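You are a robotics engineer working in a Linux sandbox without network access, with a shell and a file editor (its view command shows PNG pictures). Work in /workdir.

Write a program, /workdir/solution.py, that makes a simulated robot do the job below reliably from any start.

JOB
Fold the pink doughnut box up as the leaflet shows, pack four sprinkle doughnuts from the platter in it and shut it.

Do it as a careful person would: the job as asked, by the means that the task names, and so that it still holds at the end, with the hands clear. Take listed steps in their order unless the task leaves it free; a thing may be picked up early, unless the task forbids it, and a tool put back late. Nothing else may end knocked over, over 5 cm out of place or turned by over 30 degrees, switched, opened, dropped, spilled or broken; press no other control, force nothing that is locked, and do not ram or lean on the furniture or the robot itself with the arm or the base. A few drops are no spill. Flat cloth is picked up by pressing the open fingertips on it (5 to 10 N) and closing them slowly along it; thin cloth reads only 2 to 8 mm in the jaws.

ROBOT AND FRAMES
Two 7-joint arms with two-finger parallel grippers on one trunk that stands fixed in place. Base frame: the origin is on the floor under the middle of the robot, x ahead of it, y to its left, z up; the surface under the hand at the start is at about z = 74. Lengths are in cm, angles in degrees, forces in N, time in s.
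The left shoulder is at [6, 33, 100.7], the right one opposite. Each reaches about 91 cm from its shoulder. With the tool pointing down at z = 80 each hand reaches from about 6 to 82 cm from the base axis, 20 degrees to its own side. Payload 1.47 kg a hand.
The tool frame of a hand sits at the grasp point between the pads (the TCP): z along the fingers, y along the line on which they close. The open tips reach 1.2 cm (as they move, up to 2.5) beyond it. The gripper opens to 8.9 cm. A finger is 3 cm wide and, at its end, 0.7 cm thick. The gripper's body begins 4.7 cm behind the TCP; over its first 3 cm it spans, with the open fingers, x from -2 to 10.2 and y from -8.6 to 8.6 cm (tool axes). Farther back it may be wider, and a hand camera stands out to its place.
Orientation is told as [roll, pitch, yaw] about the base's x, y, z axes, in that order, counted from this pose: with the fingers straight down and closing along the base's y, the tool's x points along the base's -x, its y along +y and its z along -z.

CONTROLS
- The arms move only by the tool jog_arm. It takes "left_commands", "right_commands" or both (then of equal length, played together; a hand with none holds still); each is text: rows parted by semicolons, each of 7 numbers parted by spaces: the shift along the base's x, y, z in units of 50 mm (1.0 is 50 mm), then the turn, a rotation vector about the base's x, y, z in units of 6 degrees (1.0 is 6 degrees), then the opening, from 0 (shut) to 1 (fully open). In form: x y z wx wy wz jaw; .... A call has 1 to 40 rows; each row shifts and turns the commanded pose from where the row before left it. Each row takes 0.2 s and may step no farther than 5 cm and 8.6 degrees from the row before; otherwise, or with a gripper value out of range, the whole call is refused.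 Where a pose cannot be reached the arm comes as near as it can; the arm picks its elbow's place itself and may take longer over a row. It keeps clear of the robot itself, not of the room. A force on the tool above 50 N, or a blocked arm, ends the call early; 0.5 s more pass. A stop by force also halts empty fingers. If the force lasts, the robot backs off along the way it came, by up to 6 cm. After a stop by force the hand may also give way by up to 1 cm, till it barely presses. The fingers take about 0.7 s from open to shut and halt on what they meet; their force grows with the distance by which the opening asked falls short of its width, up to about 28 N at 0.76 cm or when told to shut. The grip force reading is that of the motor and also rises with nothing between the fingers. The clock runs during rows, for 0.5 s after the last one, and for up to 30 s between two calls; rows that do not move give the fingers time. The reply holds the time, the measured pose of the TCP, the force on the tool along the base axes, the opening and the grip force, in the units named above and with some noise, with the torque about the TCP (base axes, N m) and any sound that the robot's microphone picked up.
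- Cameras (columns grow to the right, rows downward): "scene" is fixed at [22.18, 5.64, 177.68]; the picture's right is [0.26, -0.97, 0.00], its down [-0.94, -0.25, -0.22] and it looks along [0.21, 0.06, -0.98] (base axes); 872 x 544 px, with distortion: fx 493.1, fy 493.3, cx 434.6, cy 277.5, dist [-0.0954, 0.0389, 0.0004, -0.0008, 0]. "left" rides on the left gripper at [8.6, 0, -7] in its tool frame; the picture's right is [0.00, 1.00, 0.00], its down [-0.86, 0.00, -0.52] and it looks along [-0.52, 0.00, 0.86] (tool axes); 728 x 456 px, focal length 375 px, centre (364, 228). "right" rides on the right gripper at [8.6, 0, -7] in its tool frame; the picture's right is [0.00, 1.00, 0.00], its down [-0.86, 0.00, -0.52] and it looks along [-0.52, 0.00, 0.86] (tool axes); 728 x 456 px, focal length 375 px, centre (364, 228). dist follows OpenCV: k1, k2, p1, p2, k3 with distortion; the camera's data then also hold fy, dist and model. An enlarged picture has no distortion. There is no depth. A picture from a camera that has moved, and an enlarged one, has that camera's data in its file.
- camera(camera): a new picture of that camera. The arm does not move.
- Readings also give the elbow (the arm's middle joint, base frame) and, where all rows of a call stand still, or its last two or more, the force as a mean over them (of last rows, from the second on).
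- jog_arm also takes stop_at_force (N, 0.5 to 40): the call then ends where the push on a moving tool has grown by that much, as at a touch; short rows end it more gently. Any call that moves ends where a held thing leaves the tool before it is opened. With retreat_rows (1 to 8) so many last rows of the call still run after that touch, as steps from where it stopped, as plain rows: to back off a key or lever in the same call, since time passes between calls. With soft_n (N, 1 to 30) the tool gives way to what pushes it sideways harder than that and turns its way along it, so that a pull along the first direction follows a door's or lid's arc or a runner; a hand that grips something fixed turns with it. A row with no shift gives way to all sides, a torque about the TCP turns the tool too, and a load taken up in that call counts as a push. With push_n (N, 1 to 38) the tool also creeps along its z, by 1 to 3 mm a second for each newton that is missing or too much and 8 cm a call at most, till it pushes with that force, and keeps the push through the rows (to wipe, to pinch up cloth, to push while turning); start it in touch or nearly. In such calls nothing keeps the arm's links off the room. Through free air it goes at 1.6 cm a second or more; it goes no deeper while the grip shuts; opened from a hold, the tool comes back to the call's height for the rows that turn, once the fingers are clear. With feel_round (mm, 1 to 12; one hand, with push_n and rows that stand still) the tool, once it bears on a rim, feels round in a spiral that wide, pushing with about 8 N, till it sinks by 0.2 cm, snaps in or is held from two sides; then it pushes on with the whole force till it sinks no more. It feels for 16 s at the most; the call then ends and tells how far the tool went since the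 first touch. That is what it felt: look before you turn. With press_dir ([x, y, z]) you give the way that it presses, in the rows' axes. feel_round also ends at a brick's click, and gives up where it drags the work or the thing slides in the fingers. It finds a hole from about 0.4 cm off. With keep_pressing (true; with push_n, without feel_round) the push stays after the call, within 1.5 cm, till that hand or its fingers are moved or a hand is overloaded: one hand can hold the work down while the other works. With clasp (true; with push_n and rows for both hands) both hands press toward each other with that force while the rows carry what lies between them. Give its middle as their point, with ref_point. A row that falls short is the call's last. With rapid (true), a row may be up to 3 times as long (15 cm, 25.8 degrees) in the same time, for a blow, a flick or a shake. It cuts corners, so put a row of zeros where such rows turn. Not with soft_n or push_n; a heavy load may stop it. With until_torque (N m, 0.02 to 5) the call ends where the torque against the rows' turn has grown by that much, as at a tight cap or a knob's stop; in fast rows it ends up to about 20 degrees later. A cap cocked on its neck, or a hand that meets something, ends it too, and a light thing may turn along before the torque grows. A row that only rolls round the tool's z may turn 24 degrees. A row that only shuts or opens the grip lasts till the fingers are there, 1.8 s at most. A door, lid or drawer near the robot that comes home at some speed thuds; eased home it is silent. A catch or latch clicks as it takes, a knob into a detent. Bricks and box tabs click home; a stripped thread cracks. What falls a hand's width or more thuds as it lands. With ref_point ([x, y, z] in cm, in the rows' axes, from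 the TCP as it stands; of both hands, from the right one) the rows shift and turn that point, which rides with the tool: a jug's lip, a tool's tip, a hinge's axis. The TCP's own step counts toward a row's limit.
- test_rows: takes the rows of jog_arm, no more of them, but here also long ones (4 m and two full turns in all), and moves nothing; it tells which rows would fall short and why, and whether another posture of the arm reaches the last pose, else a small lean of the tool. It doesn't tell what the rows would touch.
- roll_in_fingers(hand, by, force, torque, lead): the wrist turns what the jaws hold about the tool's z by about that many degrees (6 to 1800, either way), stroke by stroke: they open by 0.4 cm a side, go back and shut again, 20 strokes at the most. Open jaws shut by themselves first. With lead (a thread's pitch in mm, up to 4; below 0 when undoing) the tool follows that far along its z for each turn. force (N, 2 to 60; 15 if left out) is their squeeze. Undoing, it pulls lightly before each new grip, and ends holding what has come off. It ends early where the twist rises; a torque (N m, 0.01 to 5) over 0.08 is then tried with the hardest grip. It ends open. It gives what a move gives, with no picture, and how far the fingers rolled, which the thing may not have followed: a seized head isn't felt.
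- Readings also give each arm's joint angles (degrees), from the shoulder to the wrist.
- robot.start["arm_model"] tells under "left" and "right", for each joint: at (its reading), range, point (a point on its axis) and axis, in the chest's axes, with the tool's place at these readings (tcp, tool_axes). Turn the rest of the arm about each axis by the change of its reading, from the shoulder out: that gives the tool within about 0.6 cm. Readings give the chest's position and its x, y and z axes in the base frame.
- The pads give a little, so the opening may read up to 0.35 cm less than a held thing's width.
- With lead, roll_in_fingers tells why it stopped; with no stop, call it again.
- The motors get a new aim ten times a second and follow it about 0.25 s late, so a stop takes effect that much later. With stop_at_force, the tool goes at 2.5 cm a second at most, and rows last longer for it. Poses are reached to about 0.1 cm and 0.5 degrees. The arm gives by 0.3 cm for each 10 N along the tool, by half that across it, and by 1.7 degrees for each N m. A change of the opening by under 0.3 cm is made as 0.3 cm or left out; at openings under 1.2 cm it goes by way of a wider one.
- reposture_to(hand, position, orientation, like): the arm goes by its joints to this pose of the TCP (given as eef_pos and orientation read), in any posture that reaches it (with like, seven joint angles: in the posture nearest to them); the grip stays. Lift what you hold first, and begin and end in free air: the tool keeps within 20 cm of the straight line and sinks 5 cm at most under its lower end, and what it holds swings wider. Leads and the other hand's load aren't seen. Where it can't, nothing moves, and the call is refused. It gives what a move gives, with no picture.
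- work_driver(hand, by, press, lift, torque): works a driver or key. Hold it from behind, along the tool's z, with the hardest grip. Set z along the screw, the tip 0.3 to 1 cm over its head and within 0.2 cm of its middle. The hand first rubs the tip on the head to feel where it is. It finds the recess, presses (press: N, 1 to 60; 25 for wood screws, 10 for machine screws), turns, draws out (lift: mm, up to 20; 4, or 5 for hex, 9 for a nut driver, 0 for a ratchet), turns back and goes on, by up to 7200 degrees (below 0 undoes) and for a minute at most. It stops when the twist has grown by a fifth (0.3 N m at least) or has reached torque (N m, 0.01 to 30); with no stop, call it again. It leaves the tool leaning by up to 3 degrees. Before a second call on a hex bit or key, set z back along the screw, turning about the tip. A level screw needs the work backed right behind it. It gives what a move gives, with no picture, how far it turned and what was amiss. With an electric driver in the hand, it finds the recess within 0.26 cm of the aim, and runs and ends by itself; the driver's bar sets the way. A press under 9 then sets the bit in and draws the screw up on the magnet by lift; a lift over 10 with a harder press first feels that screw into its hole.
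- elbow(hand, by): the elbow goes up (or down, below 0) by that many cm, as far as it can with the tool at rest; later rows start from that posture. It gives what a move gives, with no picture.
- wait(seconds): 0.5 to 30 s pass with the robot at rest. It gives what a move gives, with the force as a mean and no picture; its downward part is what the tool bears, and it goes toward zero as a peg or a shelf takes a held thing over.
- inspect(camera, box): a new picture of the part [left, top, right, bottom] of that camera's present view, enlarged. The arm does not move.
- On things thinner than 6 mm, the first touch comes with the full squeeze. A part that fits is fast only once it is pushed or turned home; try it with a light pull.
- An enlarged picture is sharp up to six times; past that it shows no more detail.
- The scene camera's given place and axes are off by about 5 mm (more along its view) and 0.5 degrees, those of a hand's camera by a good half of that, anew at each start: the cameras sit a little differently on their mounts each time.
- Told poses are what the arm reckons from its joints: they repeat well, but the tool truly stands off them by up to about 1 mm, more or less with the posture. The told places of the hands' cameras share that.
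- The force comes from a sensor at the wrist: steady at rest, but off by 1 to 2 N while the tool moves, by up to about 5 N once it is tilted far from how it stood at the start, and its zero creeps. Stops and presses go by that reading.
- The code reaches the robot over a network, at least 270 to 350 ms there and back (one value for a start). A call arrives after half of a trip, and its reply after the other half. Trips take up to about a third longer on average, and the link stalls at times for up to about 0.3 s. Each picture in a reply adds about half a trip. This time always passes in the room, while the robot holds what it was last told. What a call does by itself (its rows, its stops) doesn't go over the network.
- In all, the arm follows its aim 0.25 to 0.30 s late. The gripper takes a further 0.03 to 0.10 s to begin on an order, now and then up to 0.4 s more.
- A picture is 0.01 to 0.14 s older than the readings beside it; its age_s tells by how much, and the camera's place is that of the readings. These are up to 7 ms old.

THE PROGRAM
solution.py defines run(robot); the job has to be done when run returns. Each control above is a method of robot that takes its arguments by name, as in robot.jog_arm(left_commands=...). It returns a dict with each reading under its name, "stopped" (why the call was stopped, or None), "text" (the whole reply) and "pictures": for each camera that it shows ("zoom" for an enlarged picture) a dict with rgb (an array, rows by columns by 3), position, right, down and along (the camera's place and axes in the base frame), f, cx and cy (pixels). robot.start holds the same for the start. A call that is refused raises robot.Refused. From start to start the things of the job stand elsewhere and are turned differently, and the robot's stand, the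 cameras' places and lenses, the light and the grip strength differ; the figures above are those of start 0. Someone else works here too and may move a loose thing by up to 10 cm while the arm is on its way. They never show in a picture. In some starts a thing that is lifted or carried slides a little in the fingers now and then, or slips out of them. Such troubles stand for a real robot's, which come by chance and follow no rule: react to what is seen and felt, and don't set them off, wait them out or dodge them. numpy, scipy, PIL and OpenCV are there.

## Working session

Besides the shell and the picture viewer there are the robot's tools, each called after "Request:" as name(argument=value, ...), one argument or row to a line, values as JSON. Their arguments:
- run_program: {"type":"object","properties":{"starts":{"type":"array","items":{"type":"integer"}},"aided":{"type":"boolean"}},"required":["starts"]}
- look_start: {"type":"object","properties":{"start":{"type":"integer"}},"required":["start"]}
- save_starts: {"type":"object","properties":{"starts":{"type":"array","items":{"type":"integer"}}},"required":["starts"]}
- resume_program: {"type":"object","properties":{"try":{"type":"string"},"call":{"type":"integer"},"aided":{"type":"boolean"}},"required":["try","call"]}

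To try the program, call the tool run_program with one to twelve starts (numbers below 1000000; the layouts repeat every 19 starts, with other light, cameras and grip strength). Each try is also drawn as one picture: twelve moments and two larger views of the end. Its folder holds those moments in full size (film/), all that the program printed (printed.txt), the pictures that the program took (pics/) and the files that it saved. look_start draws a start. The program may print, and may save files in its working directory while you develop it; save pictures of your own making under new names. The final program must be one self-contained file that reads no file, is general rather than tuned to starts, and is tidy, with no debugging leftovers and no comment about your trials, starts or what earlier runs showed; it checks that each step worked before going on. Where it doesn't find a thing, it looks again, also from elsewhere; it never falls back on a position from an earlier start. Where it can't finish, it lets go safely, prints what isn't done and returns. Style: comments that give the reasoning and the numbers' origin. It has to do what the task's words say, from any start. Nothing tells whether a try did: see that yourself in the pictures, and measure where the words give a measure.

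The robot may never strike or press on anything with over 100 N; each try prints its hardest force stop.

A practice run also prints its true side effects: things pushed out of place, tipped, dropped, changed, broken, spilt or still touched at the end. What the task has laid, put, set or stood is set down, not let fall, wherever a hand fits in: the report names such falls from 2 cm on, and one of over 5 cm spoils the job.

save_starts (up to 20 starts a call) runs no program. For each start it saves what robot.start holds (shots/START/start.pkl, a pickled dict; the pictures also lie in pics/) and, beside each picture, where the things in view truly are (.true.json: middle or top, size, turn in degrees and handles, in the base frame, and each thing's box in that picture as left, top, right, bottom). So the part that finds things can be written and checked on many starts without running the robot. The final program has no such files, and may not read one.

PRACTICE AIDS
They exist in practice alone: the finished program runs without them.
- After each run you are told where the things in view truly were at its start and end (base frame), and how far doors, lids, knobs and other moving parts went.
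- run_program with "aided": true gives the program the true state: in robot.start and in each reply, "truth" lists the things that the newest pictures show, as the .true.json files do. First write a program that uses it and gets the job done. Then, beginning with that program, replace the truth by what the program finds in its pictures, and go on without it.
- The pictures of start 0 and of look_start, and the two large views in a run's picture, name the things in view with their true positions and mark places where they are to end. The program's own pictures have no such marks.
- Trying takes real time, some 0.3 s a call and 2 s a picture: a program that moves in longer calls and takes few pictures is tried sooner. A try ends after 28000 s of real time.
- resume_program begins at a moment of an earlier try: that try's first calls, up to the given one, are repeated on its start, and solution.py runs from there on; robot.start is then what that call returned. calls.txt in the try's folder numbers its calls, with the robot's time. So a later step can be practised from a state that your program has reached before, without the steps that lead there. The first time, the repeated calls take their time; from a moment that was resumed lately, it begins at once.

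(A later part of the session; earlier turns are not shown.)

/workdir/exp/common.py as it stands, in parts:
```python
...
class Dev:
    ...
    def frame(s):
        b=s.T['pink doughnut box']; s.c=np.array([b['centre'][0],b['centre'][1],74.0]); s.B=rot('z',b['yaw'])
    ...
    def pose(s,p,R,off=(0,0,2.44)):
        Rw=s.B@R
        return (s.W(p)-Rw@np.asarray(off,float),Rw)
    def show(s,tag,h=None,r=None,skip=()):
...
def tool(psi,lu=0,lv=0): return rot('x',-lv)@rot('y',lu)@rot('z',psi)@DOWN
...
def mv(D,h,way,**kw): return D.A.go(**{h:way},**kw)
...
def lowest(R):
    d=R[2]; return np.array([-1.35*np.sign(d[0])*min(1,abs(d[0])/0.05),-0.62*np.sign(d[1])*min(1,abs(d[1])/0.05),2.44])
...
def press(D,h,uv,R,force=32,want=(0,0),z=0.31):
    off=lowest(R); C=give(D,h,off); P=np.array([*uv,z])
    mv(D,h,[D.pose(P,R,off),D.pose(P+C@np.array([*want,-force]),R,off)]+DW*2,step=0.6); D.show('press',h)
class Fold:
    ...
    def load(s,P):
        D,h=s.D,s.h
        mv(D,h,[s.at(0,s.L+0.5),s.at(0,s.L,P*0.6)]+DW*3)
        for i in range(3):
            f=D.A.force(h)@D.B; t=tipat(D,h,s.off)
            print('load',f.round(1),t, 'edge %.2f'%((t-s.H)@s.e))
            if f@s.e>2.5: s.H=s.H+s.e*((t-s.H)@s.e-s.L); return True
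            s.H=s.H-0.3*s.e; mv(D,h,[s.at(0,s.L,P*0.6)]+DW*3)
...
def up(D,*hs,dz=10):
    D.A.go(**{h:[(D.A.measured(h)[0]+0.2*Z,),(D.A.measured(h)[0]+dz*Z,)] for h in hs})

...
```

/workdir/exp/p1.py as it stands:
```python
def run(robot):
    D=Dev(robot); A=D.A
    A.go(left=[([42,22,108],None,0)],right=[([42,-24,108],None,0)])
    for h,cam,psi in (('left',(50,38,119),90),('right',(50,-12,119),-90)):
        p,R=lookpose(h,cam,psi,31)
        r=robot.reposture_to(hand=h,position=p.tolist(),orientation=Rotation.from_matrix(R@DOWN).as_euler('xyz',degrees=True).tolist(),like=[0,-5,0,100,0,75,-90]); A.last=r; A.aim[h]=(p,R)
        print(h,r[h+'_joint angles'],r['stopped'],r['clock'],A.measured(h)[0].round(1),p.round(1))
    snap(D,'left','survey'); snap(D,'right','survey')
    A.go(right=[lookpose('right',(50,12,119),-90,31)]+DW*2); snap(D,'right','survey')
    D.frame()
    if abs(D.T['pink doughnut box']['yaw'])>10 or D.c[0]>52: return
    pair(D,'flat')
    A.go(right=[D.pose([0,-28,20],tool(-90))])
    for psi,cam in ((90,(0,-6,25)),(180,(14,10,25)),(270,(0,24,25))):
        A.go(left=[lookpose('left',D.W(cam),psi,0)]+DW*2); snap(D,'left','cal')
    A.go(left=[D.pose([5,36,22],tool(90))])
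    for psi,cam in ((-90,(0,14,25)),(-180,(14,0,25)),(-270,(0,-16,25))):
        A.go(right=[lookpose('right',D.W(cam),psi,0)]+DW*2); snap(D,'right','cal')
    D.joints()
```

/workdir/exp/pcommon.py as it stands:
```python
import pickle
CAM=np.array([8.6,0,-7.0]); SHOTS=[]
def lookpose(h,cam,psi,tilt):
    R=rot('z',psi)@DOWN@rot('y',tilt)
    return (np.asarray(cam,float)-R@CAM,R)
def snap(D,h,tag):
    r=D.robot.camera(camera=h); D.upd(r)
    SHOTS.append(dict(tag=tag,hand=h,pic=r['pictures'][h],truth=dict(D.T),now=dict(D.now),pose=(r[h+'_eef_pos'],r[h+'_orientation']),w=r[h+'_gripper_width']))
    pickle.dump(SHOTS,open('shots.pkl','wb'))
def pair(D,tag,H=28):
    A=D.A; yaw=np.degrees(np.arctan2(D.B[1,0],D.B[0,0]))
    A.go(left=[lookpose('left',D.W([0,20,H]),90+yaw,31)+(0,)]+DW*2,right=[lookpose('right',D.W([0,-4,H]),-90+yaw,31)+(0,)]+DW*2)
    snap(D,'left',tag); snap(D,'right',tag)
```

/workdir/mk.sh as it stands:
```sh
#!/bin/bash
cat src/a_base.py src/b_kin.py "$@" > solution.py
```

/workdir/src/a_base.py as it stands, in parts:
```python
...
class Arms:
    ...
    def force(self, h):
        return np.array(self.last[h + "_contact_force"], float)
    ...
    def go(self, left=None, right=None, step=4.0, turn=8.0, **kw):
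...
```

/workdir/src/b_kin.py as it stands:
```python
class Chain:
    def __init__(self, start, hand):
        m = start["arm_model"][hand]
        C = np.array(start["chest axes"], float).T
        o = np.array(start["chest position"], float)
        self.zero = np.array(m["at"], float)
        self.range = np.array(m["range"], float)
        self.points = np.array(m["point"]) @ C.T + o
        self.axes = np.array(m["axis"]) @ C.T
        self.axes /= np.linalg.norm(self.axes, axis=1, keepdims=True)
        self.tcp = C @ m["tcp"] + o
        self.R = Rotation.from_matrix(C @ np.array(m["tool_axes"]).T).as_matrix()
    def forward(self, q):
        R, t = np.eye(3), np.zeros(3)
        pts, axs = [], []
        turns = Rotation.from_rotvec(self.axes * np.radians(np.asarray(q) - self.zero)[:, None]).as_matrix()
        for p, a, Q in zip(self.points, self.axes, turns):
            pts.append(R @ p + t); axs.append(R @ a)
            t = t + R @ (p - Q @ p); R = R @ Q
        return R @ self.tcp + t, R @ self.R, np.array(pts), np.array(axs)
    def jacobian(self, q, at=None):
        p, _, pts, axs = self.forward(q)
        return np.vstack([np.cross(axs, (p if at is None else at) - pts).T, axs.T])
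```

Request:
run_program(
  starts=[3,7,18],
  aided=true,
)

```text
start 3: the program crashed; ended at 8 s after 4 calls; force stops 0; side effects: none; picture: runs/051_start3/film.png
truly, at the start (base frame, cm): pink doughnut box middle [44.5, 15.9, 74.1], turned 9.0 degrees; sprinkle doughnut middle [40.2, -16.9, 75.7], turned -81.0 degrees; pink doughnut box inside top [44.5, 16.1, 74.3], turned 9.0 degrees; sprinkle doughnut middle [50.7, -20.0, 75.7], turned -11.0 degrees; sprinkle doughnut middle [43.9, -23.6, 75.7], turned 59.0 degrees; sprinkle doughnut middle [47.1, -13.1, 75.7], turned -151.0 degrees; pink doughnut box front wall middle [46.2, 5.3, 74.1], turned to -0.0 degrees (shut 90.0, open 0.0); pink doughnut box wall top middle [46.7, 2.5, 74.1], turned to -0.0 degrees (shut 90.0, open 0.0); pink doughnut box left side middle [34.5, 14.3, 74.1], turned to -0.0 degrees (shut 90.0, open 0.0); pink doughnut box right side middle [54.6, 17.5, 74.1], turned to -0.0 degrees (shut 90.0, open 0.0); pink doughnut box left front ear middle [36.1, 3.7, 74.1], turned to -0.0 degrees (shut 90.0, open 0.0); pink doughnut box right front ear middle [56.3, 6.9, 74.1], turned to -0.0 degrees (shut 90.0, open 0.0); pink doughnut box inner wall middle [47.1, -0.3, 74.1], turned to 0.0 degrees (shut 90.0, open 0.0); platter middle [45.5, -18.4, 74.9], turned -151.0 degrees; pink doughnut box back wall middle [42.9, 26.5, 74.1], turned to -0.0 degrees (shut 90.0, open 0.0); pink doughnut box left back ear middle [32.8, 24.9, 74.1], turned to 0.0 degrees (shut 90.0, open 0.0)
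truly, at the end (base frame, cm): pink doughnut box middle [44.5, 15.9, 74.1], turned 9.0 degrees; sprinkle doughnut middle [40.2, -16.9, 75.7], turned -81.0 degrees; pink doughnut box inside top [44.5, 16.1, 74.3], turned 9.0 degrees; sprinkle doughnut middle [50.7, -20.0, 75.7], turned -11.0 degrees; sprinkle doughnut middle [43.9, -23.6, 75.7], turned 59.0 degrees; sprinkle doughnut middle [47.1, -13.1, 75.7], turned -151.0 degrees; platter middle [45.5, -18.4, 74.9], turned -151.0 degrees; pink doughnut box right lid wing middle [50.3, 38.3, 74.1], turned to 0.0 degrees (shut 90.0, open 0.0); pink doughnut box lid middle [41.3, 36.6, 74.1], turned to 0.0 degrees (shut 90.0, open 0.0); pink doughnut box lid flap middle [39.8, 46.2, 74.1], turned to 0.0 degrees (shut 90.0, open 0.0); pink doughnut box right back ear middle [53.0, 28.1, 74.1], turned to 0.0 degrees (shut 90.0, open 0.0); pink doughnut box inner wall middle [47.1, -0.3, 74.1], turned to 0.0 degrees (shut 90.0, open 0.0); pink doughnut box back wall middle [42.9, 26.5, 74.1], turned to -0.0 degrees (shut 90.0, open 0.0); pink doughnut box wall top middle [46.7, 2.5, 74.1], turned to -0.0 degrees (shut 90.0, open 0.0); pink doughnut box left lid wing middle [32.2, 35.5, 74.1], turned to 0.0 degrees (shut 90.0, open 0.0); pink doughnut box front wall middle [46.2, 5.3, 74.1], turned to -0.0 degrees (shut 90.0, open 0.0)
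truly, parts that move: pink doughnut box front wall turns from 90 (shut) to 0 (open) degrees: -0 at the start, -0 to -0 on the way, -0 at the end; pink doughnut box wall top turns from 90 (shut) to 0 (open) degrees: -0 at the start, -0 to -0 on the way, -0 at the end; pink doughnut box left side turns from 90 (shut) to 0 (open) degrees: -0 at the start, -0 to -0 on the way, -0 at the end; pink doughnut box right side turns from 90 (shut) to 0 (open) degrees: -0 at the start, -0 to -0 on the way, -0 at the end; pink doughnut box left front ear turns from 90 (shut) to 0 (open) degrees: -0 at the start, -0 to -0 on the way, -0 at the end; pink doughnut box right front ear turns from 90 (shut) to 0 (open) degrees: -0 at the start, -0 to -0 on the way, -0 at the end; pink doughnut box inner wall turns from 90 (shut) to 0 (open) degrees: 0 at the start, 0 to 0 on the way, 0 at the end; pink doughnut box back wall turns from 90 (shut) to 0 (open) degrees: -0 at the start, -0 to -0 on the way, -0 at the end
left [-19.0, 2.8, -7.5, 97.0, 28.0, 95.0, -117.9] None 4.8 [ 50.   41.7 108.6] [ 50.   41.8 108.6]
right [29.3, -7.4, -20.5, 110.9, 29.5, 73.4, -89.2] None 7.0 [ 50.  -15.7 108.5] [ 50.  -15.8 108.6]
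Traceback (most recent call last):
  File "solution.py", line 238, in run
    snap(D,'left','survey'); snap(D,'right','survey')
    ~~~~^^^^^^^^^^^^^^^^^^^
  File "solution.py", line 225, in snap
    SHOTS.append(dict(tag=tag,hand=h,pic=r['pictures'][h],truth=dict(D.T),now=dict(D.now),pose=(r[h+'_eef_pos'],r[h+'_orientation']),w=r[h+'_gripper_width']))
                                                                                                ~^^^^^^^^^^^^^^
KeyError: 'left_eef_pos'

start 7: the program crashed; ended at 13 s after 4 calls; force stops 0; side effects: none; picture: runs/051_start7/film.png
truly, at the start (base frame, cm): pink doughnut box middle [45.6, 14.4, 74.1], turned 17.0 degrees; sprinkle doughnut middle [47.9, -38.8, 75.7], turned 103.0 degrees; pink doughnut box inside top [45.5, 14.6, 74.3], turned 17.0 degrees; sprinkle doughnut middle [50.3, -31.4, 75.7], turned 33.0 degrees; sprinkle doughnut middle [40.5, -36.6, 75.7], turned -37.0 degrees; sprinkle doughnut middle [42.9, -29.0, 75.7], turned -107.0 degrees; pink doughnut box wall top middle [49.5, 1.4, 74.1], turned to -0.0 degrees (shut 90.0, open 0.0); pink doughnut box front wall middle [48.7, 4.2, 74.1], turned to -0.0 degrees (shut 90.0, open 0.0); pink doughnut box inner wall middle [50.3, -1.3, 74.1], turned to 0.0 degrees (shut 90.0, open 0.0); pink doughnut box right front ear middle [58.4, 7.1, 74.1], turned to -0.0 degrees (shut 90.0, open 0.0); platter middle [45.4, -34.0, 74.9], turned -107.0 degrees; pink doughnut box left front ear middle [38.9, 1.2, 74.1], turned to -0.0 degrees (shut 90.0, open 0.0); pink doughnut box right side middle [55.3, 17.4, 74.1], turned to -0.0 degrees (shut 90.0, open 0.0); pink doughnut box left side middle [35.8, 11.5, 74.1], turned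 to -0.0 degrees (shut 90.0, open 0.0); leaflet middle [78.9, -3.5, 87.3], turned -72.0 degrees; pink doughnut box back wall middle [42.4, 24.7, 74.1], turned to -0.0 degrees (shut 90.0, open 0.0)
truly, at the end (base frame, cm): pink doughnut box middle [45.6, 14.4, 74.1], turned 17.0 degrees; sprinkle doughnut middle [47.9, -38.8, 75.7], turned 103.0 degrees; pink doughnut box inside top [45.5, 14.6, 74.3], turned 17.0 degrees; sprinkle doughnut middle [50.3, -31.4, 75.7], turned 33.0 degrees; sprinkle doughnut middle [40.5, -36.6, 75.7], turned -37.0 degrees; sprinkle doughnut middle [42.9, -29.0, 75.7], turned -107.0 degrees; pink doughnut box right lid wing middle [48.1, 37.4, 74.1], turned to 0.0 degrees (shut 90.0, open 0.0); pink doughnut box lid middle [39.5, 34.5, 74.1], turned to 0.0 degrees (shut 90.0, open 0.0); pink doughnut box lid flap middle [36.6, 43.8, 74.1], turned to 0.0 degrees (shut 90.0, open 0.0); pink doughnut box right back ear middle [52.2, 27.6, 74.1], turned to 0.0 degrees (shut 90.0, open 0.0); pink doughnut box inner wall middle [50.3, -1.3, 74.1], turned to 0.0 degrees (shut 90.0, open 0.0); pink doughnut box wall top middle [49.5, 1.4, 74.1], turned to -0.0 degrees (shut 90.0, open 0.0); platter middle [45.4, -34.0, 74.9], turned -107.0 degrees; pink doughnut box back wall middle [42.4, 24.7, 74.1], turned to -0.0 degrees (shut 90.0, open 0.0); pink doughnut box front wall middle [48.7, 4.2, 74.1], turned to -0.0 degrees (shut 90.0, open 0.0); pink doughnut box left front ear middle [38.9, 1.2, 74.1], turned to -0.0 degrees (shut 90.0, open 0.0)
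truly, parts that move: pink doughnut box wall top turns from 90 (shut) to 0 (open) degrees: -0 at the start, -0 to -0 on the way, -0 at the end; pink doughnut box front wall turns from 90 (shut) to 0 (open) degrees: -0 at the start, -0 to -0 on the way, -0 at the end; pink doughnut box inner wall turns from 90 (shut) to 0 (open) degrees: 0 at the start, 0 to 0 on the way, 0 at the end; pink doughnut box right front ear turns from 90 (shut) to 0 (open) degrees: -0 at the start, -0 to -0 on the way, -0 at the end; pink doughnut box left front ear turns from 90 (shut) to 0 (open) degrees: -0 at the start, -0 to -0 on the way, -0 at the end; pink doughnut box right side turns from 90 (shut) to 0 (open) degrees: -0 at the start, -0 to -0 on the way, -0 at the end; pink doughnut box left side turns from 90 (shut) to 0 (open) degrees: -0 at the start, -0 to -0 on the way, -0 at the end; pink doughnut box back wall turns from 90 (shut) to 0 (open) degrees: -0 at the start, -0 to -0 on the way, -0 at the end
left [-19.4, 2.6, -7.3, 97.3, 28.0, 94.7, -117.9] None 5.0 [ 50.   41.8 108.5] [ 50.   41.8 108.6]
right [25.8, -7.4, -17.3, 111.1, 30.0, 73.5, -89.5] None 11.9 [ 50.  -15.7 108.5] [ 50.  -15.8 108.6]
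Traceback (most recent call last):
  File "solution.py", line 238, in run
    snap(D,'left','survey'); snap(D,'right','survey')
    ~~~~^^^^^^^^^^^^^^^^^^^
  File "solution.py", line 225, in snap
    SHOTS.append(dict(tag=tag,hand=h,pic=r['pictures'][h],truth=dict(D.T),now=dict(D.now),pose=(r[h+'_eef_pos'],r[h+'_orientation']),w=r[h+'_gripper_width']))
                                                                                                ~^^^^^^^^^^^^^^
KeyError: 'left_eef_pos'

start 18: the program crashed; ended at 7 s after 4 calls; force stops 0; side effects: none; picture: runs/051_start18/film.png
truly, at the start (base frame, cm): pink doughnut box middle [37.9, 15.5, 74.1], turned 8.0 degrees; sprinkle doughnut middle [55.8, -22.0, 75.7], turned 123.0 degrees; pink doughnut box inside top [37.9, 15.7, 74.3], turned 8.0 degrees; sprinkle doughnut middle [51.6, -15.4, 75.7], turned -167.0 degrees; sprinkle doughnut middle [45.1, -19.6, 75.7], turned -27.0 degrees; sprinkle doughnut middle [49.3, -26.1, 75.7], turned -97.0 degrees; platter middle [50.4, -20.8, 74.9], turned 123.0 degrees; pink doughnut box front wall middle [39.4, 4.9, 74.1], turned to -0.0 degrees (shut 90.0, open 0.0); pink doughnut box wall top middle [39.8, 2.1, 74.1], turned to -0.0 degrees (shut 90.0, open 0.0); pink doughnut box left side middle [27.8, 14.1, 74.1], turned to -0.0 degrees (shut 90.0, open 0.0); pink doughnut box left front ear middle [29.3, 3.5, 74.1], turned to -0.0 degrees (shut 90.0, open 0.0); pink doughnut box inner wall middle [40.2, -0.8, 74.1], turned to -0.0 degrees (shut 90.0, open 0.0); pink doughnut box right side middle [48.0, 17.0, 74.1], turned to -0.0 degrees (shut 90.0, open 0.0); pink doughnut box right front ear middle [49.5, 6.3, 74.1], turned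 to -0.0 degrees (shut 90.0, open 0.0); pink doughnut box back wall middle [36.4, 26.2, 74.1], turned to -0.0 degrees (shut 90.0, open 0.0); pink doughnut box left back ear middle [26.3, 24.7, 74.1], turned to 0.0 degrees (shut 90.0, open 0.0)
truly, at the end (base frame, cm): pink doughnut box middle [37.9, 15.5, 74.1], turned 8.0 degrees; sprinkle doughnut middle [55.8, -22.0, 75.7], turned 123.0 degrees; pink doughnut box inside top [37.9, 15.7, 74.3], turned 8.0 degrees; sprinkle doughnut middle [51.6, -15.4, 75.7], turned -167.0 degrees; sprinkle doughnut middle [45.1, -19.6, 75.7], turned -27.0 degrees; sprinkle doughnut middle [49.3, -26.1, 75.7], turned -97.0 degrees; platter middle [50.4, -20.8, 74.9], turned 123.0 degrees; pink doughnut box right lid wing middle [44.0, 37.9, 74.1], turned to 0.0 degrees (shut 90.0, open 0.0); pink doughnut box right back ear middle [46.5, 27.5, 74.1], turned to 0.0 degrees (shut 90.0, open 0.0); pink doughnut box lid middle [35.0, 36.3, 74.1], turned to 0.0 degrees (shut 90.0, open 0.0); pink doughnut box lid flap middle [33.6, 45.9, 74.1], turned to 0.0 degrees (shut 90.0, open 0.0); pink doughnut box inner wall middle [40.2, -0.8, 74.1], turned to -0.0 degrees (shut 90.0, open 0.0); pink doughnut box wall top middle [39.8, 2.1, 74.1], turned to -0.0 degrees (shut 90.0, open 0.0); pink doughnut box back wall middle [36.4, 26.2, 74.1], turned to -0.0 degrees (shut 90.0, open 0.0); pink doughnut box right front ear middle [49.5, 6.3, 74.1], turned to -0.0 degrees (shut 90.0, open 0.0); pink doughnut box front wall middle [39.4, 4.9, 74.1], turned to -0.0 degrees (shut 90.0, open 0.0)
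truly, parts that move: pink doughnut box front wall turns from 90 (shut) to 0 (open) degrees: -0 at the start, -0 to -0 on the way, -0 at the end; pink doughnut box wall top turns from 90 (shut) to 0 (open) degrees: -0 at the start, -0 to -0 on the way, -0 at the end; pink doughnut box left side turns from 90 (shut) to 0 (open) degrees: -0 at the start, -0 to -0 on the way, -0 at the end; pink doughnut box left front ear turns from 90 (shut) to 0 (open) degrees: -0 at the start, -0 to -0 on the way, -0 at the end; pink doughnut box inner wall turns from 90 (shut) to 0 (open) degrees: -0 at the start, -0 to -0 on the way, -0 at the end; pink doughnut box right side turns from 90 (shut) to 0 (open) degrees: -0 at the start, -0 to -0 on the way, -0 at the end; pink doughnut box right front ear turns from 90 (shut) to 0 (open) degrees: -0 at the start, -0 to -0 on the way, -0 at the end; pink doughnut box back wall turns from 90 (shut) to 0 (open) degrees: -0 at the start, -0 to -0 on the way, -0 at the end
left [-16.0, 2.7, -10.6, 97.1, 27.9, 94.8, -117.6] None 4.5 [ 50.   41.8 108.6] [ 50.   41.8 108.6]
right [30.5, -7.7, -21.5, 111.1, 29.0, 73.2, -88.8] None 6.6 [ 50.  -15.7 108.6] [ 50.  -15.8 108.6]
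Traceback (most recent call last):
  File "solution.py", line 238, in run
    snap(D,'left','survey'); snap(D,'right','survey')
    ~~~~^^^^^^^^^^^^^^^^^^^
  File "solution.py", line 225, in snap
    SHOTS.append(dict(tag=tag,hand=h,pic=r['pictures'][h],truth=dict(D.T),now=dict(D.now),pose=(r[h+'_eef_pos'],r[h+'_orientation']),w=r[h+'_gripper_width']))
                                                                                                ~^^^^^^^^^^^^^^
KeyError: 'left_eef_pos'
```

```bash
cd /workdir && sed -i "s/pose=(r\[h+'_eef_pos'\],r\[h+'_orientation'\]),w=r\[h+'_gripper_width'\]/pose=(D.A.last[h+'_eef_pos'],D.A.last[h+'_orientation']),w=D.A.last[h+'_gripper_width']/" exp/pcommon.py && ./mk.sh exp/common.py exp/pcommon.py exp/p1.py
```

```text
(no output)
```

Request:
run_program(
  starts=[3],
  aided=true,
)

```text
start 3: the program ran to its end; ended at 46 s after 24 calls; force stops 0; side effects: none; picture: runs/052_start3/film.png
truly, at the start (base frame, cm): pink doughnut box middle [44.5, 15.9, 74.1], turned 9.0 degrees; sprinkle doughnut middle [40.2, -16.9, 75.7], turned -81.0 degrees; pink doughnut box inside top [44.5, 16.1, 74.3], turned 9.0 degrees; sprinkle doughnut middle [50.7, -20.0, 75.7], turned -11.0 degrees; sprinkle doughnut middle [43.9, -23.6, 75.7], turned 59.0 degrees; sprinkle doughnut middle [47.1, -13.1, 75.7], turned -151.0 degrees; pink doughnut box front wall middle [46.2, 5.3, 74.1], turned to -0.0 degrees (shut 90.0, open 0.0); pink doughnut box wall top middle [46.7, 2.5, 74.1], turned to -0.0 degrees (shut 90.0, open 0.0); pink doughnut box left side middle [34.5, 14.3, 74.1], turned to -0.0 degrees (shut 90.0, open 0.0); pink doughnut box right side middle [54.6, 17.5, 74.1], turned to -0.0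 degrees (shut 90.0, open 0.0); pink doughnut box left front ear middle [36.1, 3.7, 74.1], turned to -0.0 degrees (shut 90.0, open 0.0); pink doughnut box right front ear middle [56.3, 6.9, 74.1], turned to -0.0 degrees (shut 90.0, open 0.0); pink doughnut box inner wall middle [47.1, -0.3, 74.1], turned to 0.0 degrees (shut 90.0, open 0.0); platter middle [45.5, -18.4, 74.9], turned -151.0 degrees; pink doughnut box back wall middle [42.9, 26.5, 74.1], turned to -0.0 degrees (shut 90.0, open 0.0); pink doughnut box left back ear middle [32.8, 24.9, 74.1], turned to 0.0 degrees (shut 90.0, open 0.0)
truly, at the end (base frame, cm): pink doughnut box middle [44.5, 15.9, 74.1], turned 9.0 degrees; sprinkle doughnut middle [40.2, -16.9, 75.7], turned -81.0 degrees; pink doughnut box inside top [44.5, 16.1, 74.3], turned 9.0 degrees; sprinkle doughnut middle [50.7, -20.0, 75.7], turned -11.0 degrees; sprinkle doughnut middle [43.9, -23.6, 75.7], turned 59.0 degrees; sprinkle doughnut middle [47.1, -13.1, 75.7], turned -151.0 degrees; pink doughnut box front wall middle [46.2, 5.3, 74.1], turned to -0.0 degrees (shut 90.0, open 0.0); pink doughnut box wall top middle [46.7, 2.5, 74.1], turned to -0.0 degrees (shut 90.0, open 0.0); pink doughnut box inner wall middle [47.1, -0.3, 74.1], turned to 0.0 degrees (shut 90.0, open 0.0); pink doughnut box right front ear middle [56.3, 6.9, 74.1], turned to -0.0 degrees (shut 90.0, open 0.0); pink doughnut box right side middle [54.6, 17.5, 74.1], turned to -0.0 degrees (shut 90.0, open 0.0); pink doughnut box left front ear middle [36.1, 3.7, 74.1], turned to -0.0 degrees (shut 90.0, open 0.0); pink doughnut box left side middle [34.5, 14.3, 74.1], turned to -0.0 degrees (shut 90.0, open 0.0); pink doughnut box lid flap middle [39.8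, 46.2, 74.1], turned to 0.0 degrees (shut 90.0, open 0.0); pink doughnut box back wall middle [42.9, 26.5, 74.1], turned to -0.0 degrees (shut 90.0, open 0.0); pink doughnut box right back ear middle [53.0, 28.1, 74.1], turned to 0.0 degrees (shut 90.0, open 0.0)
truly, parts that move: pink doughnut box front wall turns from 90 (shut) to 0 (open) degrees: -0 at the start, -0 to -0 on the way, -0 at the end; pink doughnut box wall top turns from 90 (shut) to 0 (open) degrees: -0 at the start, -0 to -0 on the way, -0 at the end; pink doughnut box left side turns from 90 (shut) to 0 (open) degrees: -0 at the start, -0 to -0 on the way, -0 at the end; pink doughnut box right side turns from 90 (shut) to 0 (open) degrees: -0 at the start, -0 to -0 on the way, -0 at the end; pink doughnut box left front ear turns from 90 (shut) to 0 (open) degrees: -0 at the start, -0 to -0 on the way, -0 at the end; pink doughnut box right front ear turns from 90 (shut) to 0 (open) degrees: -0 at the start, -0 to -0 on the way, -0 at the end; pink doughnut box inner wall turns from 90 (shut) to 0 (open) degrees: 0 at the start, 0 to 0 on the way, 0 at the end; pink doughnut box back wall turns from 90 (shut) to 0 (open) degrees: -0 at the start, -0 to -0 on the way, -0 at the end
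left [-19.1, 2.6, -7.6, 97.2, 28.2, 94.8, -117.7] None 4.8 [ 50.   41.7 108.6] [ 50.   41.8 108.6]
right [29.5, -7.4, -20.7, 110.9, 29.6, 73.4, -89.1] None 7.0 [ 50.  -15.7 108.6] [ 50.  -15.8 108.6]
[-15.3, -9.1, -11.0, 123.9, -1.7, 65.1, -106.4] [76.1, 29.1, -38.2, 92.2, 19.5, 65.2, 123.1]
```

```bash
cd /workdir && cat > exp/p2.py <<'E'
def lidpt(bw,lid,r):
    H=np.array([0,8.15,0.155]); d=lambda a: np.array([0,np.cos(np.radians(a)),np.sin(np.radians(a))])
    return H+5.1*d(bw)+r*d(bw+lid)-0.155*d(bw+lid+90)
def run(robot):
    D=Dev(robot); A=D.A
    RG=tool(-180,0,-35); og=lowest(RG)
    off=np.array([-1.5,0,2.44])
    P=lambda bw,lid,r,lean: D.pose(lidpt(bw,lid,r),tool(270,0,lean),off)+(0,)
    def hold(): mv(D,'right',[D.pose([0,-7.75,14],RG,og),D.pose([0,-7.75,6.3],RG,og)],step=2.5); press(D,'right',(0,-7.75),RG,18,z=5.4)
    up(D,'right'); up(D,'left',dz=4); pair(D,'bw14',30); D.show('pair'); D.frame(); hold()
    mv(D,'left',[D.pose([0,34,24],tool(270,0,35),off)+(0,),D.pose([0,34,16],tool(270,0,35),off),D.pose([0,32,2.7],tool(270,0,35),off),P(8,0,13.4,35)]); D.show('under')
    W=((20,0,13.4,35),(35,0,13.4,35),(50,0,13.4,30),(65,0,13.4,25),(80,0,13.4,20),(90,5,13.4,15),(90,15,13.4,15))
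    mv(D,'left',[P(*w) for w in W]+DW,step=1.5); D.show('90')
    mv(D,'left',[P(*w) for w in W[::-1]]+DW,step=1.5); D.show('back')
    mv(D,'left',[D.pose([0,35,8],tool(270,0,35),off),D.pose([0,35,26],tool(270,0,35),off)]); up(D,'right'); D.show('free')
    pair(D,'bw',34); D.show('pair'); D.frame(); hold()
    mv(D,'left',[D.pose([0,35,30],tool(270,0,35),off)+(0,),D.pose([0,35,8],tool(270,0,35),off),P(20,0,13.4,35)])
    mv(D,'left',[P(*w) for w in W[1:]+((90,30,12,15),(90,40,10,12),(90,50,7,10))]+DW,step=1.5); D.show('50')
    oi=np.array([0,-0.62,2.44]); RP=tool(-180,0,-25)
    G=lambda v,z,R=RP: D.pose([0,v,z],R,oi)
    def T(lid,t,r=3.7):
        a=np.radians(90+lid+t); p=lidpt(90,lid,15.3)+r*np.array([0,np.cos(a),np.sin(a)])+0.155*np.array([0,np.sin(a),-np.cos(a)])+0.155*np.array([0,-np.sin(np.radians(90+lid)),np.cos(np.radians(90+lid))])
        return G(p[1],p[2])
    def sh(t): D.show('%s %s %s'%(t,(A.force('left')@D.B).round(1),(A.force('right')@D.B).round(1)))
    mv(D,'right',[G(-7.3,7,RG),G(-12,8.5)])
    mv(D,'left',[P(90,a,7,10) for a in (56,62,67,71)]+DW,step=1); sh(71); snap(D,'right','lid71')
    mv(D,'right',[T(70,t) for t in (55,70,85,95,103)]+DW,step=0.7); sh('push')
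    A.go(left=[P(90,77,7,10)]+DW,right=[G(-6.9,6.6)]+DW,step=0.5); sh(77)
    mv(D,'right',[G(-13,7.5)]); sh('away')
    mv(D,'left',[P(90,a,7,min(10,max(0,88-a))) for a in (82,86,89,92,93)]+DW,step=0.6); sh(93)
    up(D,'left','right',dz=12); pair(D,'shut'); D.show('end')
E
./mk.sh exp/common.py exp/pcommon.py exp/p2.py; tail -2 runs/034_start3/calls.txt
```

```text
90 198.6 s jog_arm
91 200.2 s jog_arm
```

Request:
resume_program(
  try="047_start3",
  call=195,
  aided=true,
)

```text
start 3: the program ran to its end; ended at 541 s after 30 calls; force stops 0; side effects: none; picture: runs/053_start3/film.png
truly, at the start (base frame, cm): pink doughnut box middle [44.5, 15.9, 74.1], turned 9.0 degrees; sprinkle doughnut middle [40.2, -16.9, 75.7], turned -81.0 degrees; pink doughnut box inside top [44.5, 16.1, 74.3], turned 9.0 degrees; sprinkle doughnut middle [50.7, -20.0, 75.7], turned -11.0 degrees; sprinkle doughnut middle [43.9, -23.6, 75.7], turned 59.0 degrees; sprinkle doughnut middle [47.1, -13.1, 75.7], turned -151.0 degrees; pink doughnut box front wall middle [46.2, 5.3, 74.1], turned to -0.0 degrees (shut 90.0, open 0.0); pink doughnut box wall top middle [46.7, 2.5, 74.1], turned to -0.0 degrees (shut 90.0, open 0.0); pink doughnut box left side middle [34.5, 14.3, 74.1], turned to -0.0 degrees (shut 90.0, open 0.0); pink doughnut box right side middle [54.6, 17.5, 74.1], turned to -0.0 degrees (shut 90.0, open 0.0); pink doughnut box left front ear middle [36.1, 3.7, 74.1], turned to -0.0 degrees (shut 90.0, open 0.0); pink doughnut box right front ear middle [56.3, 6.9, 74.1], turned to -0.0 degrees (shut 90.0, open 0.0); pink doughnut box inner wall middle [47.1, -0.3, 74.1], turned to 0.0 degrees (shut 90.0, open 0.0); platter middle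 [45.5, -18.4, 74.9], turned -151.0 degrees; pink doughnut box back wall middle [42.9, 26.5, 74.1], turned to -0.0 degrees (shut 90.0, open 0.0); pink doughnut box left back ear middle [32.8, 24.9, 74.1], turned to 0.0 degrees (shut 90.0, open 0.0)
truly, at the end (base frame, cm): sprinkle doughnut middle [40.2, -16.9, 75.7], turned -81.0 degrees; sprinkle doughnut middle [43.9, -23.6, 75.7], turned 59.0 degrees; sprinkle doughnut middle [47.1, -13.1, 75.7], turned -151.0 degrees; pink doughnut box wall top middle [45.6, -0.6, 79.2], turned to 94.7 degrees (shut 90.0, open 0.0); pink doughnut box lid flap middle [45.5, 0.2, 77.2], turned to 87.3 degrees (shut 90.0, open 0.0); pink doughnut box front wall middle [45.7, -1.0, 76.7], turned to 89.5 degrees (shut 90.0, open 0.0); pink doughnut box inner wall middle [45.6, -0.3, 76.7], turned to 84.4 degrees (shut 90.0, open 0.0); pink doughnut box lid middle [44.3, 7.8, 79.3], turned to 92.3 degrees (shut 90.0, open 0.0); pink doughnut box left lid wing middle [37.3, 6.4, 77.3], turned to 91.4 degrees (shut 90.0, open 0.0); pink doughnut box right lid wing middle [51.5, 8.6, 77.3], turned to 91.5 degrees (shut 90.0, open 0.0); pink doughnut box left side middle [36.9, 6.0, 76.7], turned to 90.9 degrees (shut 90.0, open 0.0); pink doughnut box right side middle [52.0, 8.3, 76.7], turned to 90.1 degrees (shut 90.0, open 0.0); pink doughnut box back wall middle [43.2, 15.3, 76.7], turned to 87.5 degrees (shut 90.0, open 0.0); platter middle [45.5, -18.4, 74.9], turned -151.0 degrees; leaflet middle [78.1, 12.5, 87.3], turned -71.0 degrees
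truly, parts that move: pink doughnut box front wall turns from 90 (shut) to 0 (open) degrees: -0 at the start, -0 to 90.3 on the way, 89.5 at the end; pink doughnut box wall top turns from 90 (shut) to 0 (open) degrees: -0 at the start, -0 to 94.9 on the way, 94.7 at the end; pink doughnut box left side turns from 90 (shut) to 0 (open) degrees: -0 at the start, -0 to 90.9 on the way, 90.9 at the end; pink doughnut box right side turns from 90 (shut) to 0 (open) degrees: -0 at the start, -0 to 90.1 on the way, 90.1 at the end; pink doughnut box left front ear turns from 90 (shut) to 0 (open) degrees: -0 at the start, -0 to -0 on the way, -0 at the end; pink doughnut box right front ear turns from 90 (shut) to 0 (open) degrees: -0 at the start, -0 to 89.6 on the way, 89.6 at the end; pink doughnut box inner wall turns from 90 (shut) to 0 (open) degrees: 0 at the start, 0 to 86.6 on the way, 84.4 at the end; pink doughnut box back wall turns from 90 (shut) to 0 (open) degrees: -0 at the start, -0 to 90.5 on the way, 87.5 at the end
pair box[-0.3 -0.2  0.1] y9 t0 TUCK69 WT93 FW90 IW87 LW91 RW92 LID3 RFE90 LS91 RS90 LBE87 RBE87 
press r tcp[-0.3  -8.76  7.42] F[-2.3  0.8 26.5] w0.00 box[0.1 0.1 0.2] y9 t0  
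under box[0.1 0.1 0.2] y9 t0  
90 box[0.1 0.1 0.2] y9 t1 FW90 LID14 BW90 LBE90 RBE90 
back box[0.1 0.1 0.2] y9 t0 FW90 LID4 LBE87 RBE87 
free box[-0.2 -0.2  0.1] y9 t0 BW34 
pair box[-0.2 -0.2  0.1] y9 t0  
press r tcp[-0.33 -8.75  7.4 ] F[-2.3  1.2 25.9] w0.00 box[ 0.1 -0.   0.2] y9 t0 WT94 FW90 
50 box[ 0.1 -0.   0.1] y9 t0 WT95 LID48 FW90 IW85 TUCK67 BW90 RBE90 LBE90 
71 [0.5 0.1 1.7] [ 0.1  0.3 -0.3] box[ 0.  -0.6  0.1] y9 t0 LID70 TUCK62 IW84 
push [0.1 1.1 1.8] [ 0.4 -1.1 -0.3] box[0.  0.3 0.1] y9 t0 TUCK98 LID74 BW90 
77 [0.3 2.  3.4] [ 0.3 -1.9 -0.9] box[0.  0.3 0.1] y9 t0 TUCK96 LID78 
away [-0.2  0.1  1.5] [ 0.4  0.4 -0.4] box[0.  0.3 0.1] y9 t0 LID80 TUCK96 
93 [-2.7  1.   8.5] [ 0.4  0.1 -0.4] box[0.  0.2 0.1] y9 t0 LID93 
end box[0.1 0.2 0.2] y9 t0 TUCK87 BW88
```

```bash
cd /workdir && cat > exp/p3.py <<'E'
def run(robot):
    D=Dev(robot); A=D.A
    up(D,'left','right',dz=6); pair(D,'ears'); D.show('pair')
    A.go(right=[D.pose([0,-28,20],tool(-90))])
    A.go(left=[lookpose('left',D.W([0,6,22]),99,31)]+DW*2); snap(D,'left','ears2')
E
./mk.sh exp/common.py exp/pcommon.py exp/p3.py
```

```text
(no output)
```

Request:
resume_program(
  try="034_start3",
  call=91,
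  aided=true,
)

```text
start 3: the program ran to its end; ended at 211 s after 7 calls; force stops 0; side effects: none; picture: runs/054_start3/film.png
truly, at the start (base frame, cm): pink doughnut box middle [44.5, 15.9, 74.1], turned 9.0 degrees; sprinkle doughnut middle [40.2, -16.9, 75.7], turned -81.0 degrees; pink doughnut box inside top [44.5, 16.1, 74.3], turned 9.0 degrees; sprinkle doughnut middle [50.7, -20.0, 75.7], turned -11.0 degrees; sprinkle doughnut middle [43.9, -23.6, 75.7], turned 59.0 degrees; sprinkle doughnut middle [47.1, -13.1, 75.7], turned -151.0 degrees; pink doughnut box front wall middle [46.2, 5.3, 74.1], turned to -0.0 degrees (shut 90.0, open 0.0); pink doughnut box wall top middle [46.7, 2.5, 74.1], turned to -0.0 degrees (shut 90.0, open 0.0); pink doughnut box left side middle [34.5, 14.3, 74.1], turned to -0.0 degrees (shut 90.0, open 0.0); pink doughnut box right side middle [54.6, 17.5, 74.1], turned to -0.0 degrees (shut 90.0, open 0.0); pink doughnut box left front ear middle [36.1, 3.7, 74.1], turned to -0.0 degrees (shut 90.0, open 0.0); pink doughnut box right front ear middle [56.3, 6.9, 74.1], turned to -0.0 degrees (shut 90.0, open 0.0); pink doughnut box inner wall middle [47.1, -0.3, 74.1], turned to 0.0 degrees (shut 90.0, open 0.0); platter middle [45.5, -18.4, 74.9], turned -151.0 degrees; pink doughnut box back wall middle [42.9, 26.5, 74.1], turned to -0.0 degrees (shut 90.0, open 0.0); pink doughnut box left back ear middle [32.8, 24.9, 74.1], turned to 0.0 degrees (shut 90.0, open 0.0)
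truly, at the end (base frame, cm): pink doughnut box middle [44.0, 15.6, 74.2], turned 9.0 degrees; sprinkle doughnut middle [40.2, -16.9, 75.7], turned -81.0 degrees; pink doughnut box inside top [44.0, 15.8, 74.3], turned 9.0 degrees; sprinkle doughnut middle [50.7, -20.0, 75.7], turned -11.0 degrees; sprinkle doughnut middle [43.9, -23.6, 75.7], turned 59.0 degrees; sprinkle doughnut middle [47.1, -13.1, 75.7], turned -151.0 degrees; pink doughnut box right back ear middle [48.0, 24.8, 77.2], turned to 77.4 degrees (shut 90.0, open 0.0); pink doughnut box left back ear middle [38.0, 23.2, 76.6], turned to 79.2 degrees (shut 90.0, open 0.0); pink doughnut box back wall middle [42.3, 26.2, 74.2], turned to -0.0 degrees (shut 90.0, open 0.0); pink doughnut box left side middle [36.5, 14.5, 76.7], turned to 91.0 degrees (shut 90.0, open 0.0); pink doughnut box right side middle [52.0, 16.9, 76.7], turned to 79.4 degrees (shut 90.0, open 0.0); pink doughnut box lid middle [40.7, 36.3, 74.1], turned to 0.0 degrees (shut 90.0, open 0.0); pink doughnut box left lid wing middle [31.6, 35.2, 74.2], turned to 0.1 degrees (shut 90.0, open 0.0); pink doughnut box right lid wing middle [49.7, 38.1, 74.2], turned to 0.1 degrees (shut 90.0, open 0.0); pink doughnut box right front ear middle [50.4, 8.8, 77.2], turned to 91.6 degrees (shut 90.0, open 0.0); pink doughnut box left front ear middle [40.6, 7.3, 76.6], turned to 92.0 degrees (shut 90.0, open 0.0)
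truly, parts that move: pink doughnut box front wall turns from 90 (shut) to 0 (open) degrees: -0 at the start, -0 to -0 on the way, 0 at the end; pink doughnut box wall top turns from 90 (shut) to 0 (open) degrees: -0 at the start, -0 to 0.3 on the way, 0.3 at the end; pink doughnut box left side turns from 90 (shut) to 0 (open) degrees: -0 at the start, -0 to 160.5 on the way, 91 at the end; pink doughnut box right side turns from 90 (shut) to 0 (open) degrees: -0 at the start, -0 to 159.2 on the way, 79.4 at the end; pink doughnut box left front ear turns from 90 (shut) to 0 (open) degrees: -0 at the start, -76.5 to 166.3 on the way, 92 at the end; pink doughnut box right front ear turns from 90 (shut) to 0 (open) degrees: -0 at the start, -70.8 to 164.7 on the way, 91.6 at the end; pink doughnut box inner wall turns from 90 (shut) to 0 (open) degrees: 0 at the start, 0 to 0 on the way, -0 at the end; pink doughnut box back wall turns from 90 (shut) to 0 (open) degrees: -0 at the start, -0.1 to 0.1 on the way, -0 at the end
pair box[0.  0.  0.2] y9 t0 RFE92 LFE92 LS91 RS79
```

```bash
cd /workdir && cat >> dev_util.py <<'E'
def shots(run): return pickle.load(open(f'/workdir/runs/{run}/shots.pkl','rb'))
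def montage(ims,n,path='/workdir/v/t.png',scale=1):
    ims=list(ims); ims+= [np.zeros_like(ims[0])]*(-len(ims)%n)
    o=np.vstack([np.hstack(ims[i:i+n]) for i in range(0,len(ims),n)])
    if scale!=1: o=cv2.resize(o,None,fx=scale,fy=scale,interpolation=cv2.INTER_AREA)
    Image.fromarray(o).save(path)
E
python - <<'E'
from dev_util import *
a=shots('052_start3'); b=shots('054_start3'); c=shots('053_start3')
print([(s['tag'],s['hand']) for s in a+b+c])
montage([s['pic']['rgb'] for s in [a[0],a[2],a[3],b[0],b[1],c[0],c[1],c[2],c[3],c[4],c[5],c[6]]],3,scale=0.9)
E
```

```text
[('survey', 'left'), ('survey', 'right'), ('survey', 'right'), ('flat', 'left'), ('flat', 'right'), ('cal', 'left'), ('cal', 'left'), ('cal', 'left'), ('cal', 'right'), ('cal', 'right'), ('cal', 'right'), ('ears', 'left'), ('ears', 'right'), ('ears2', 'left'), ('bw14', 'left'), ('bw14', 'right'), ('bw', 'left'), ('bw', 'right'), ('lid71', 'right'), ('shut', 'left'), ('shut', 'right')]
```

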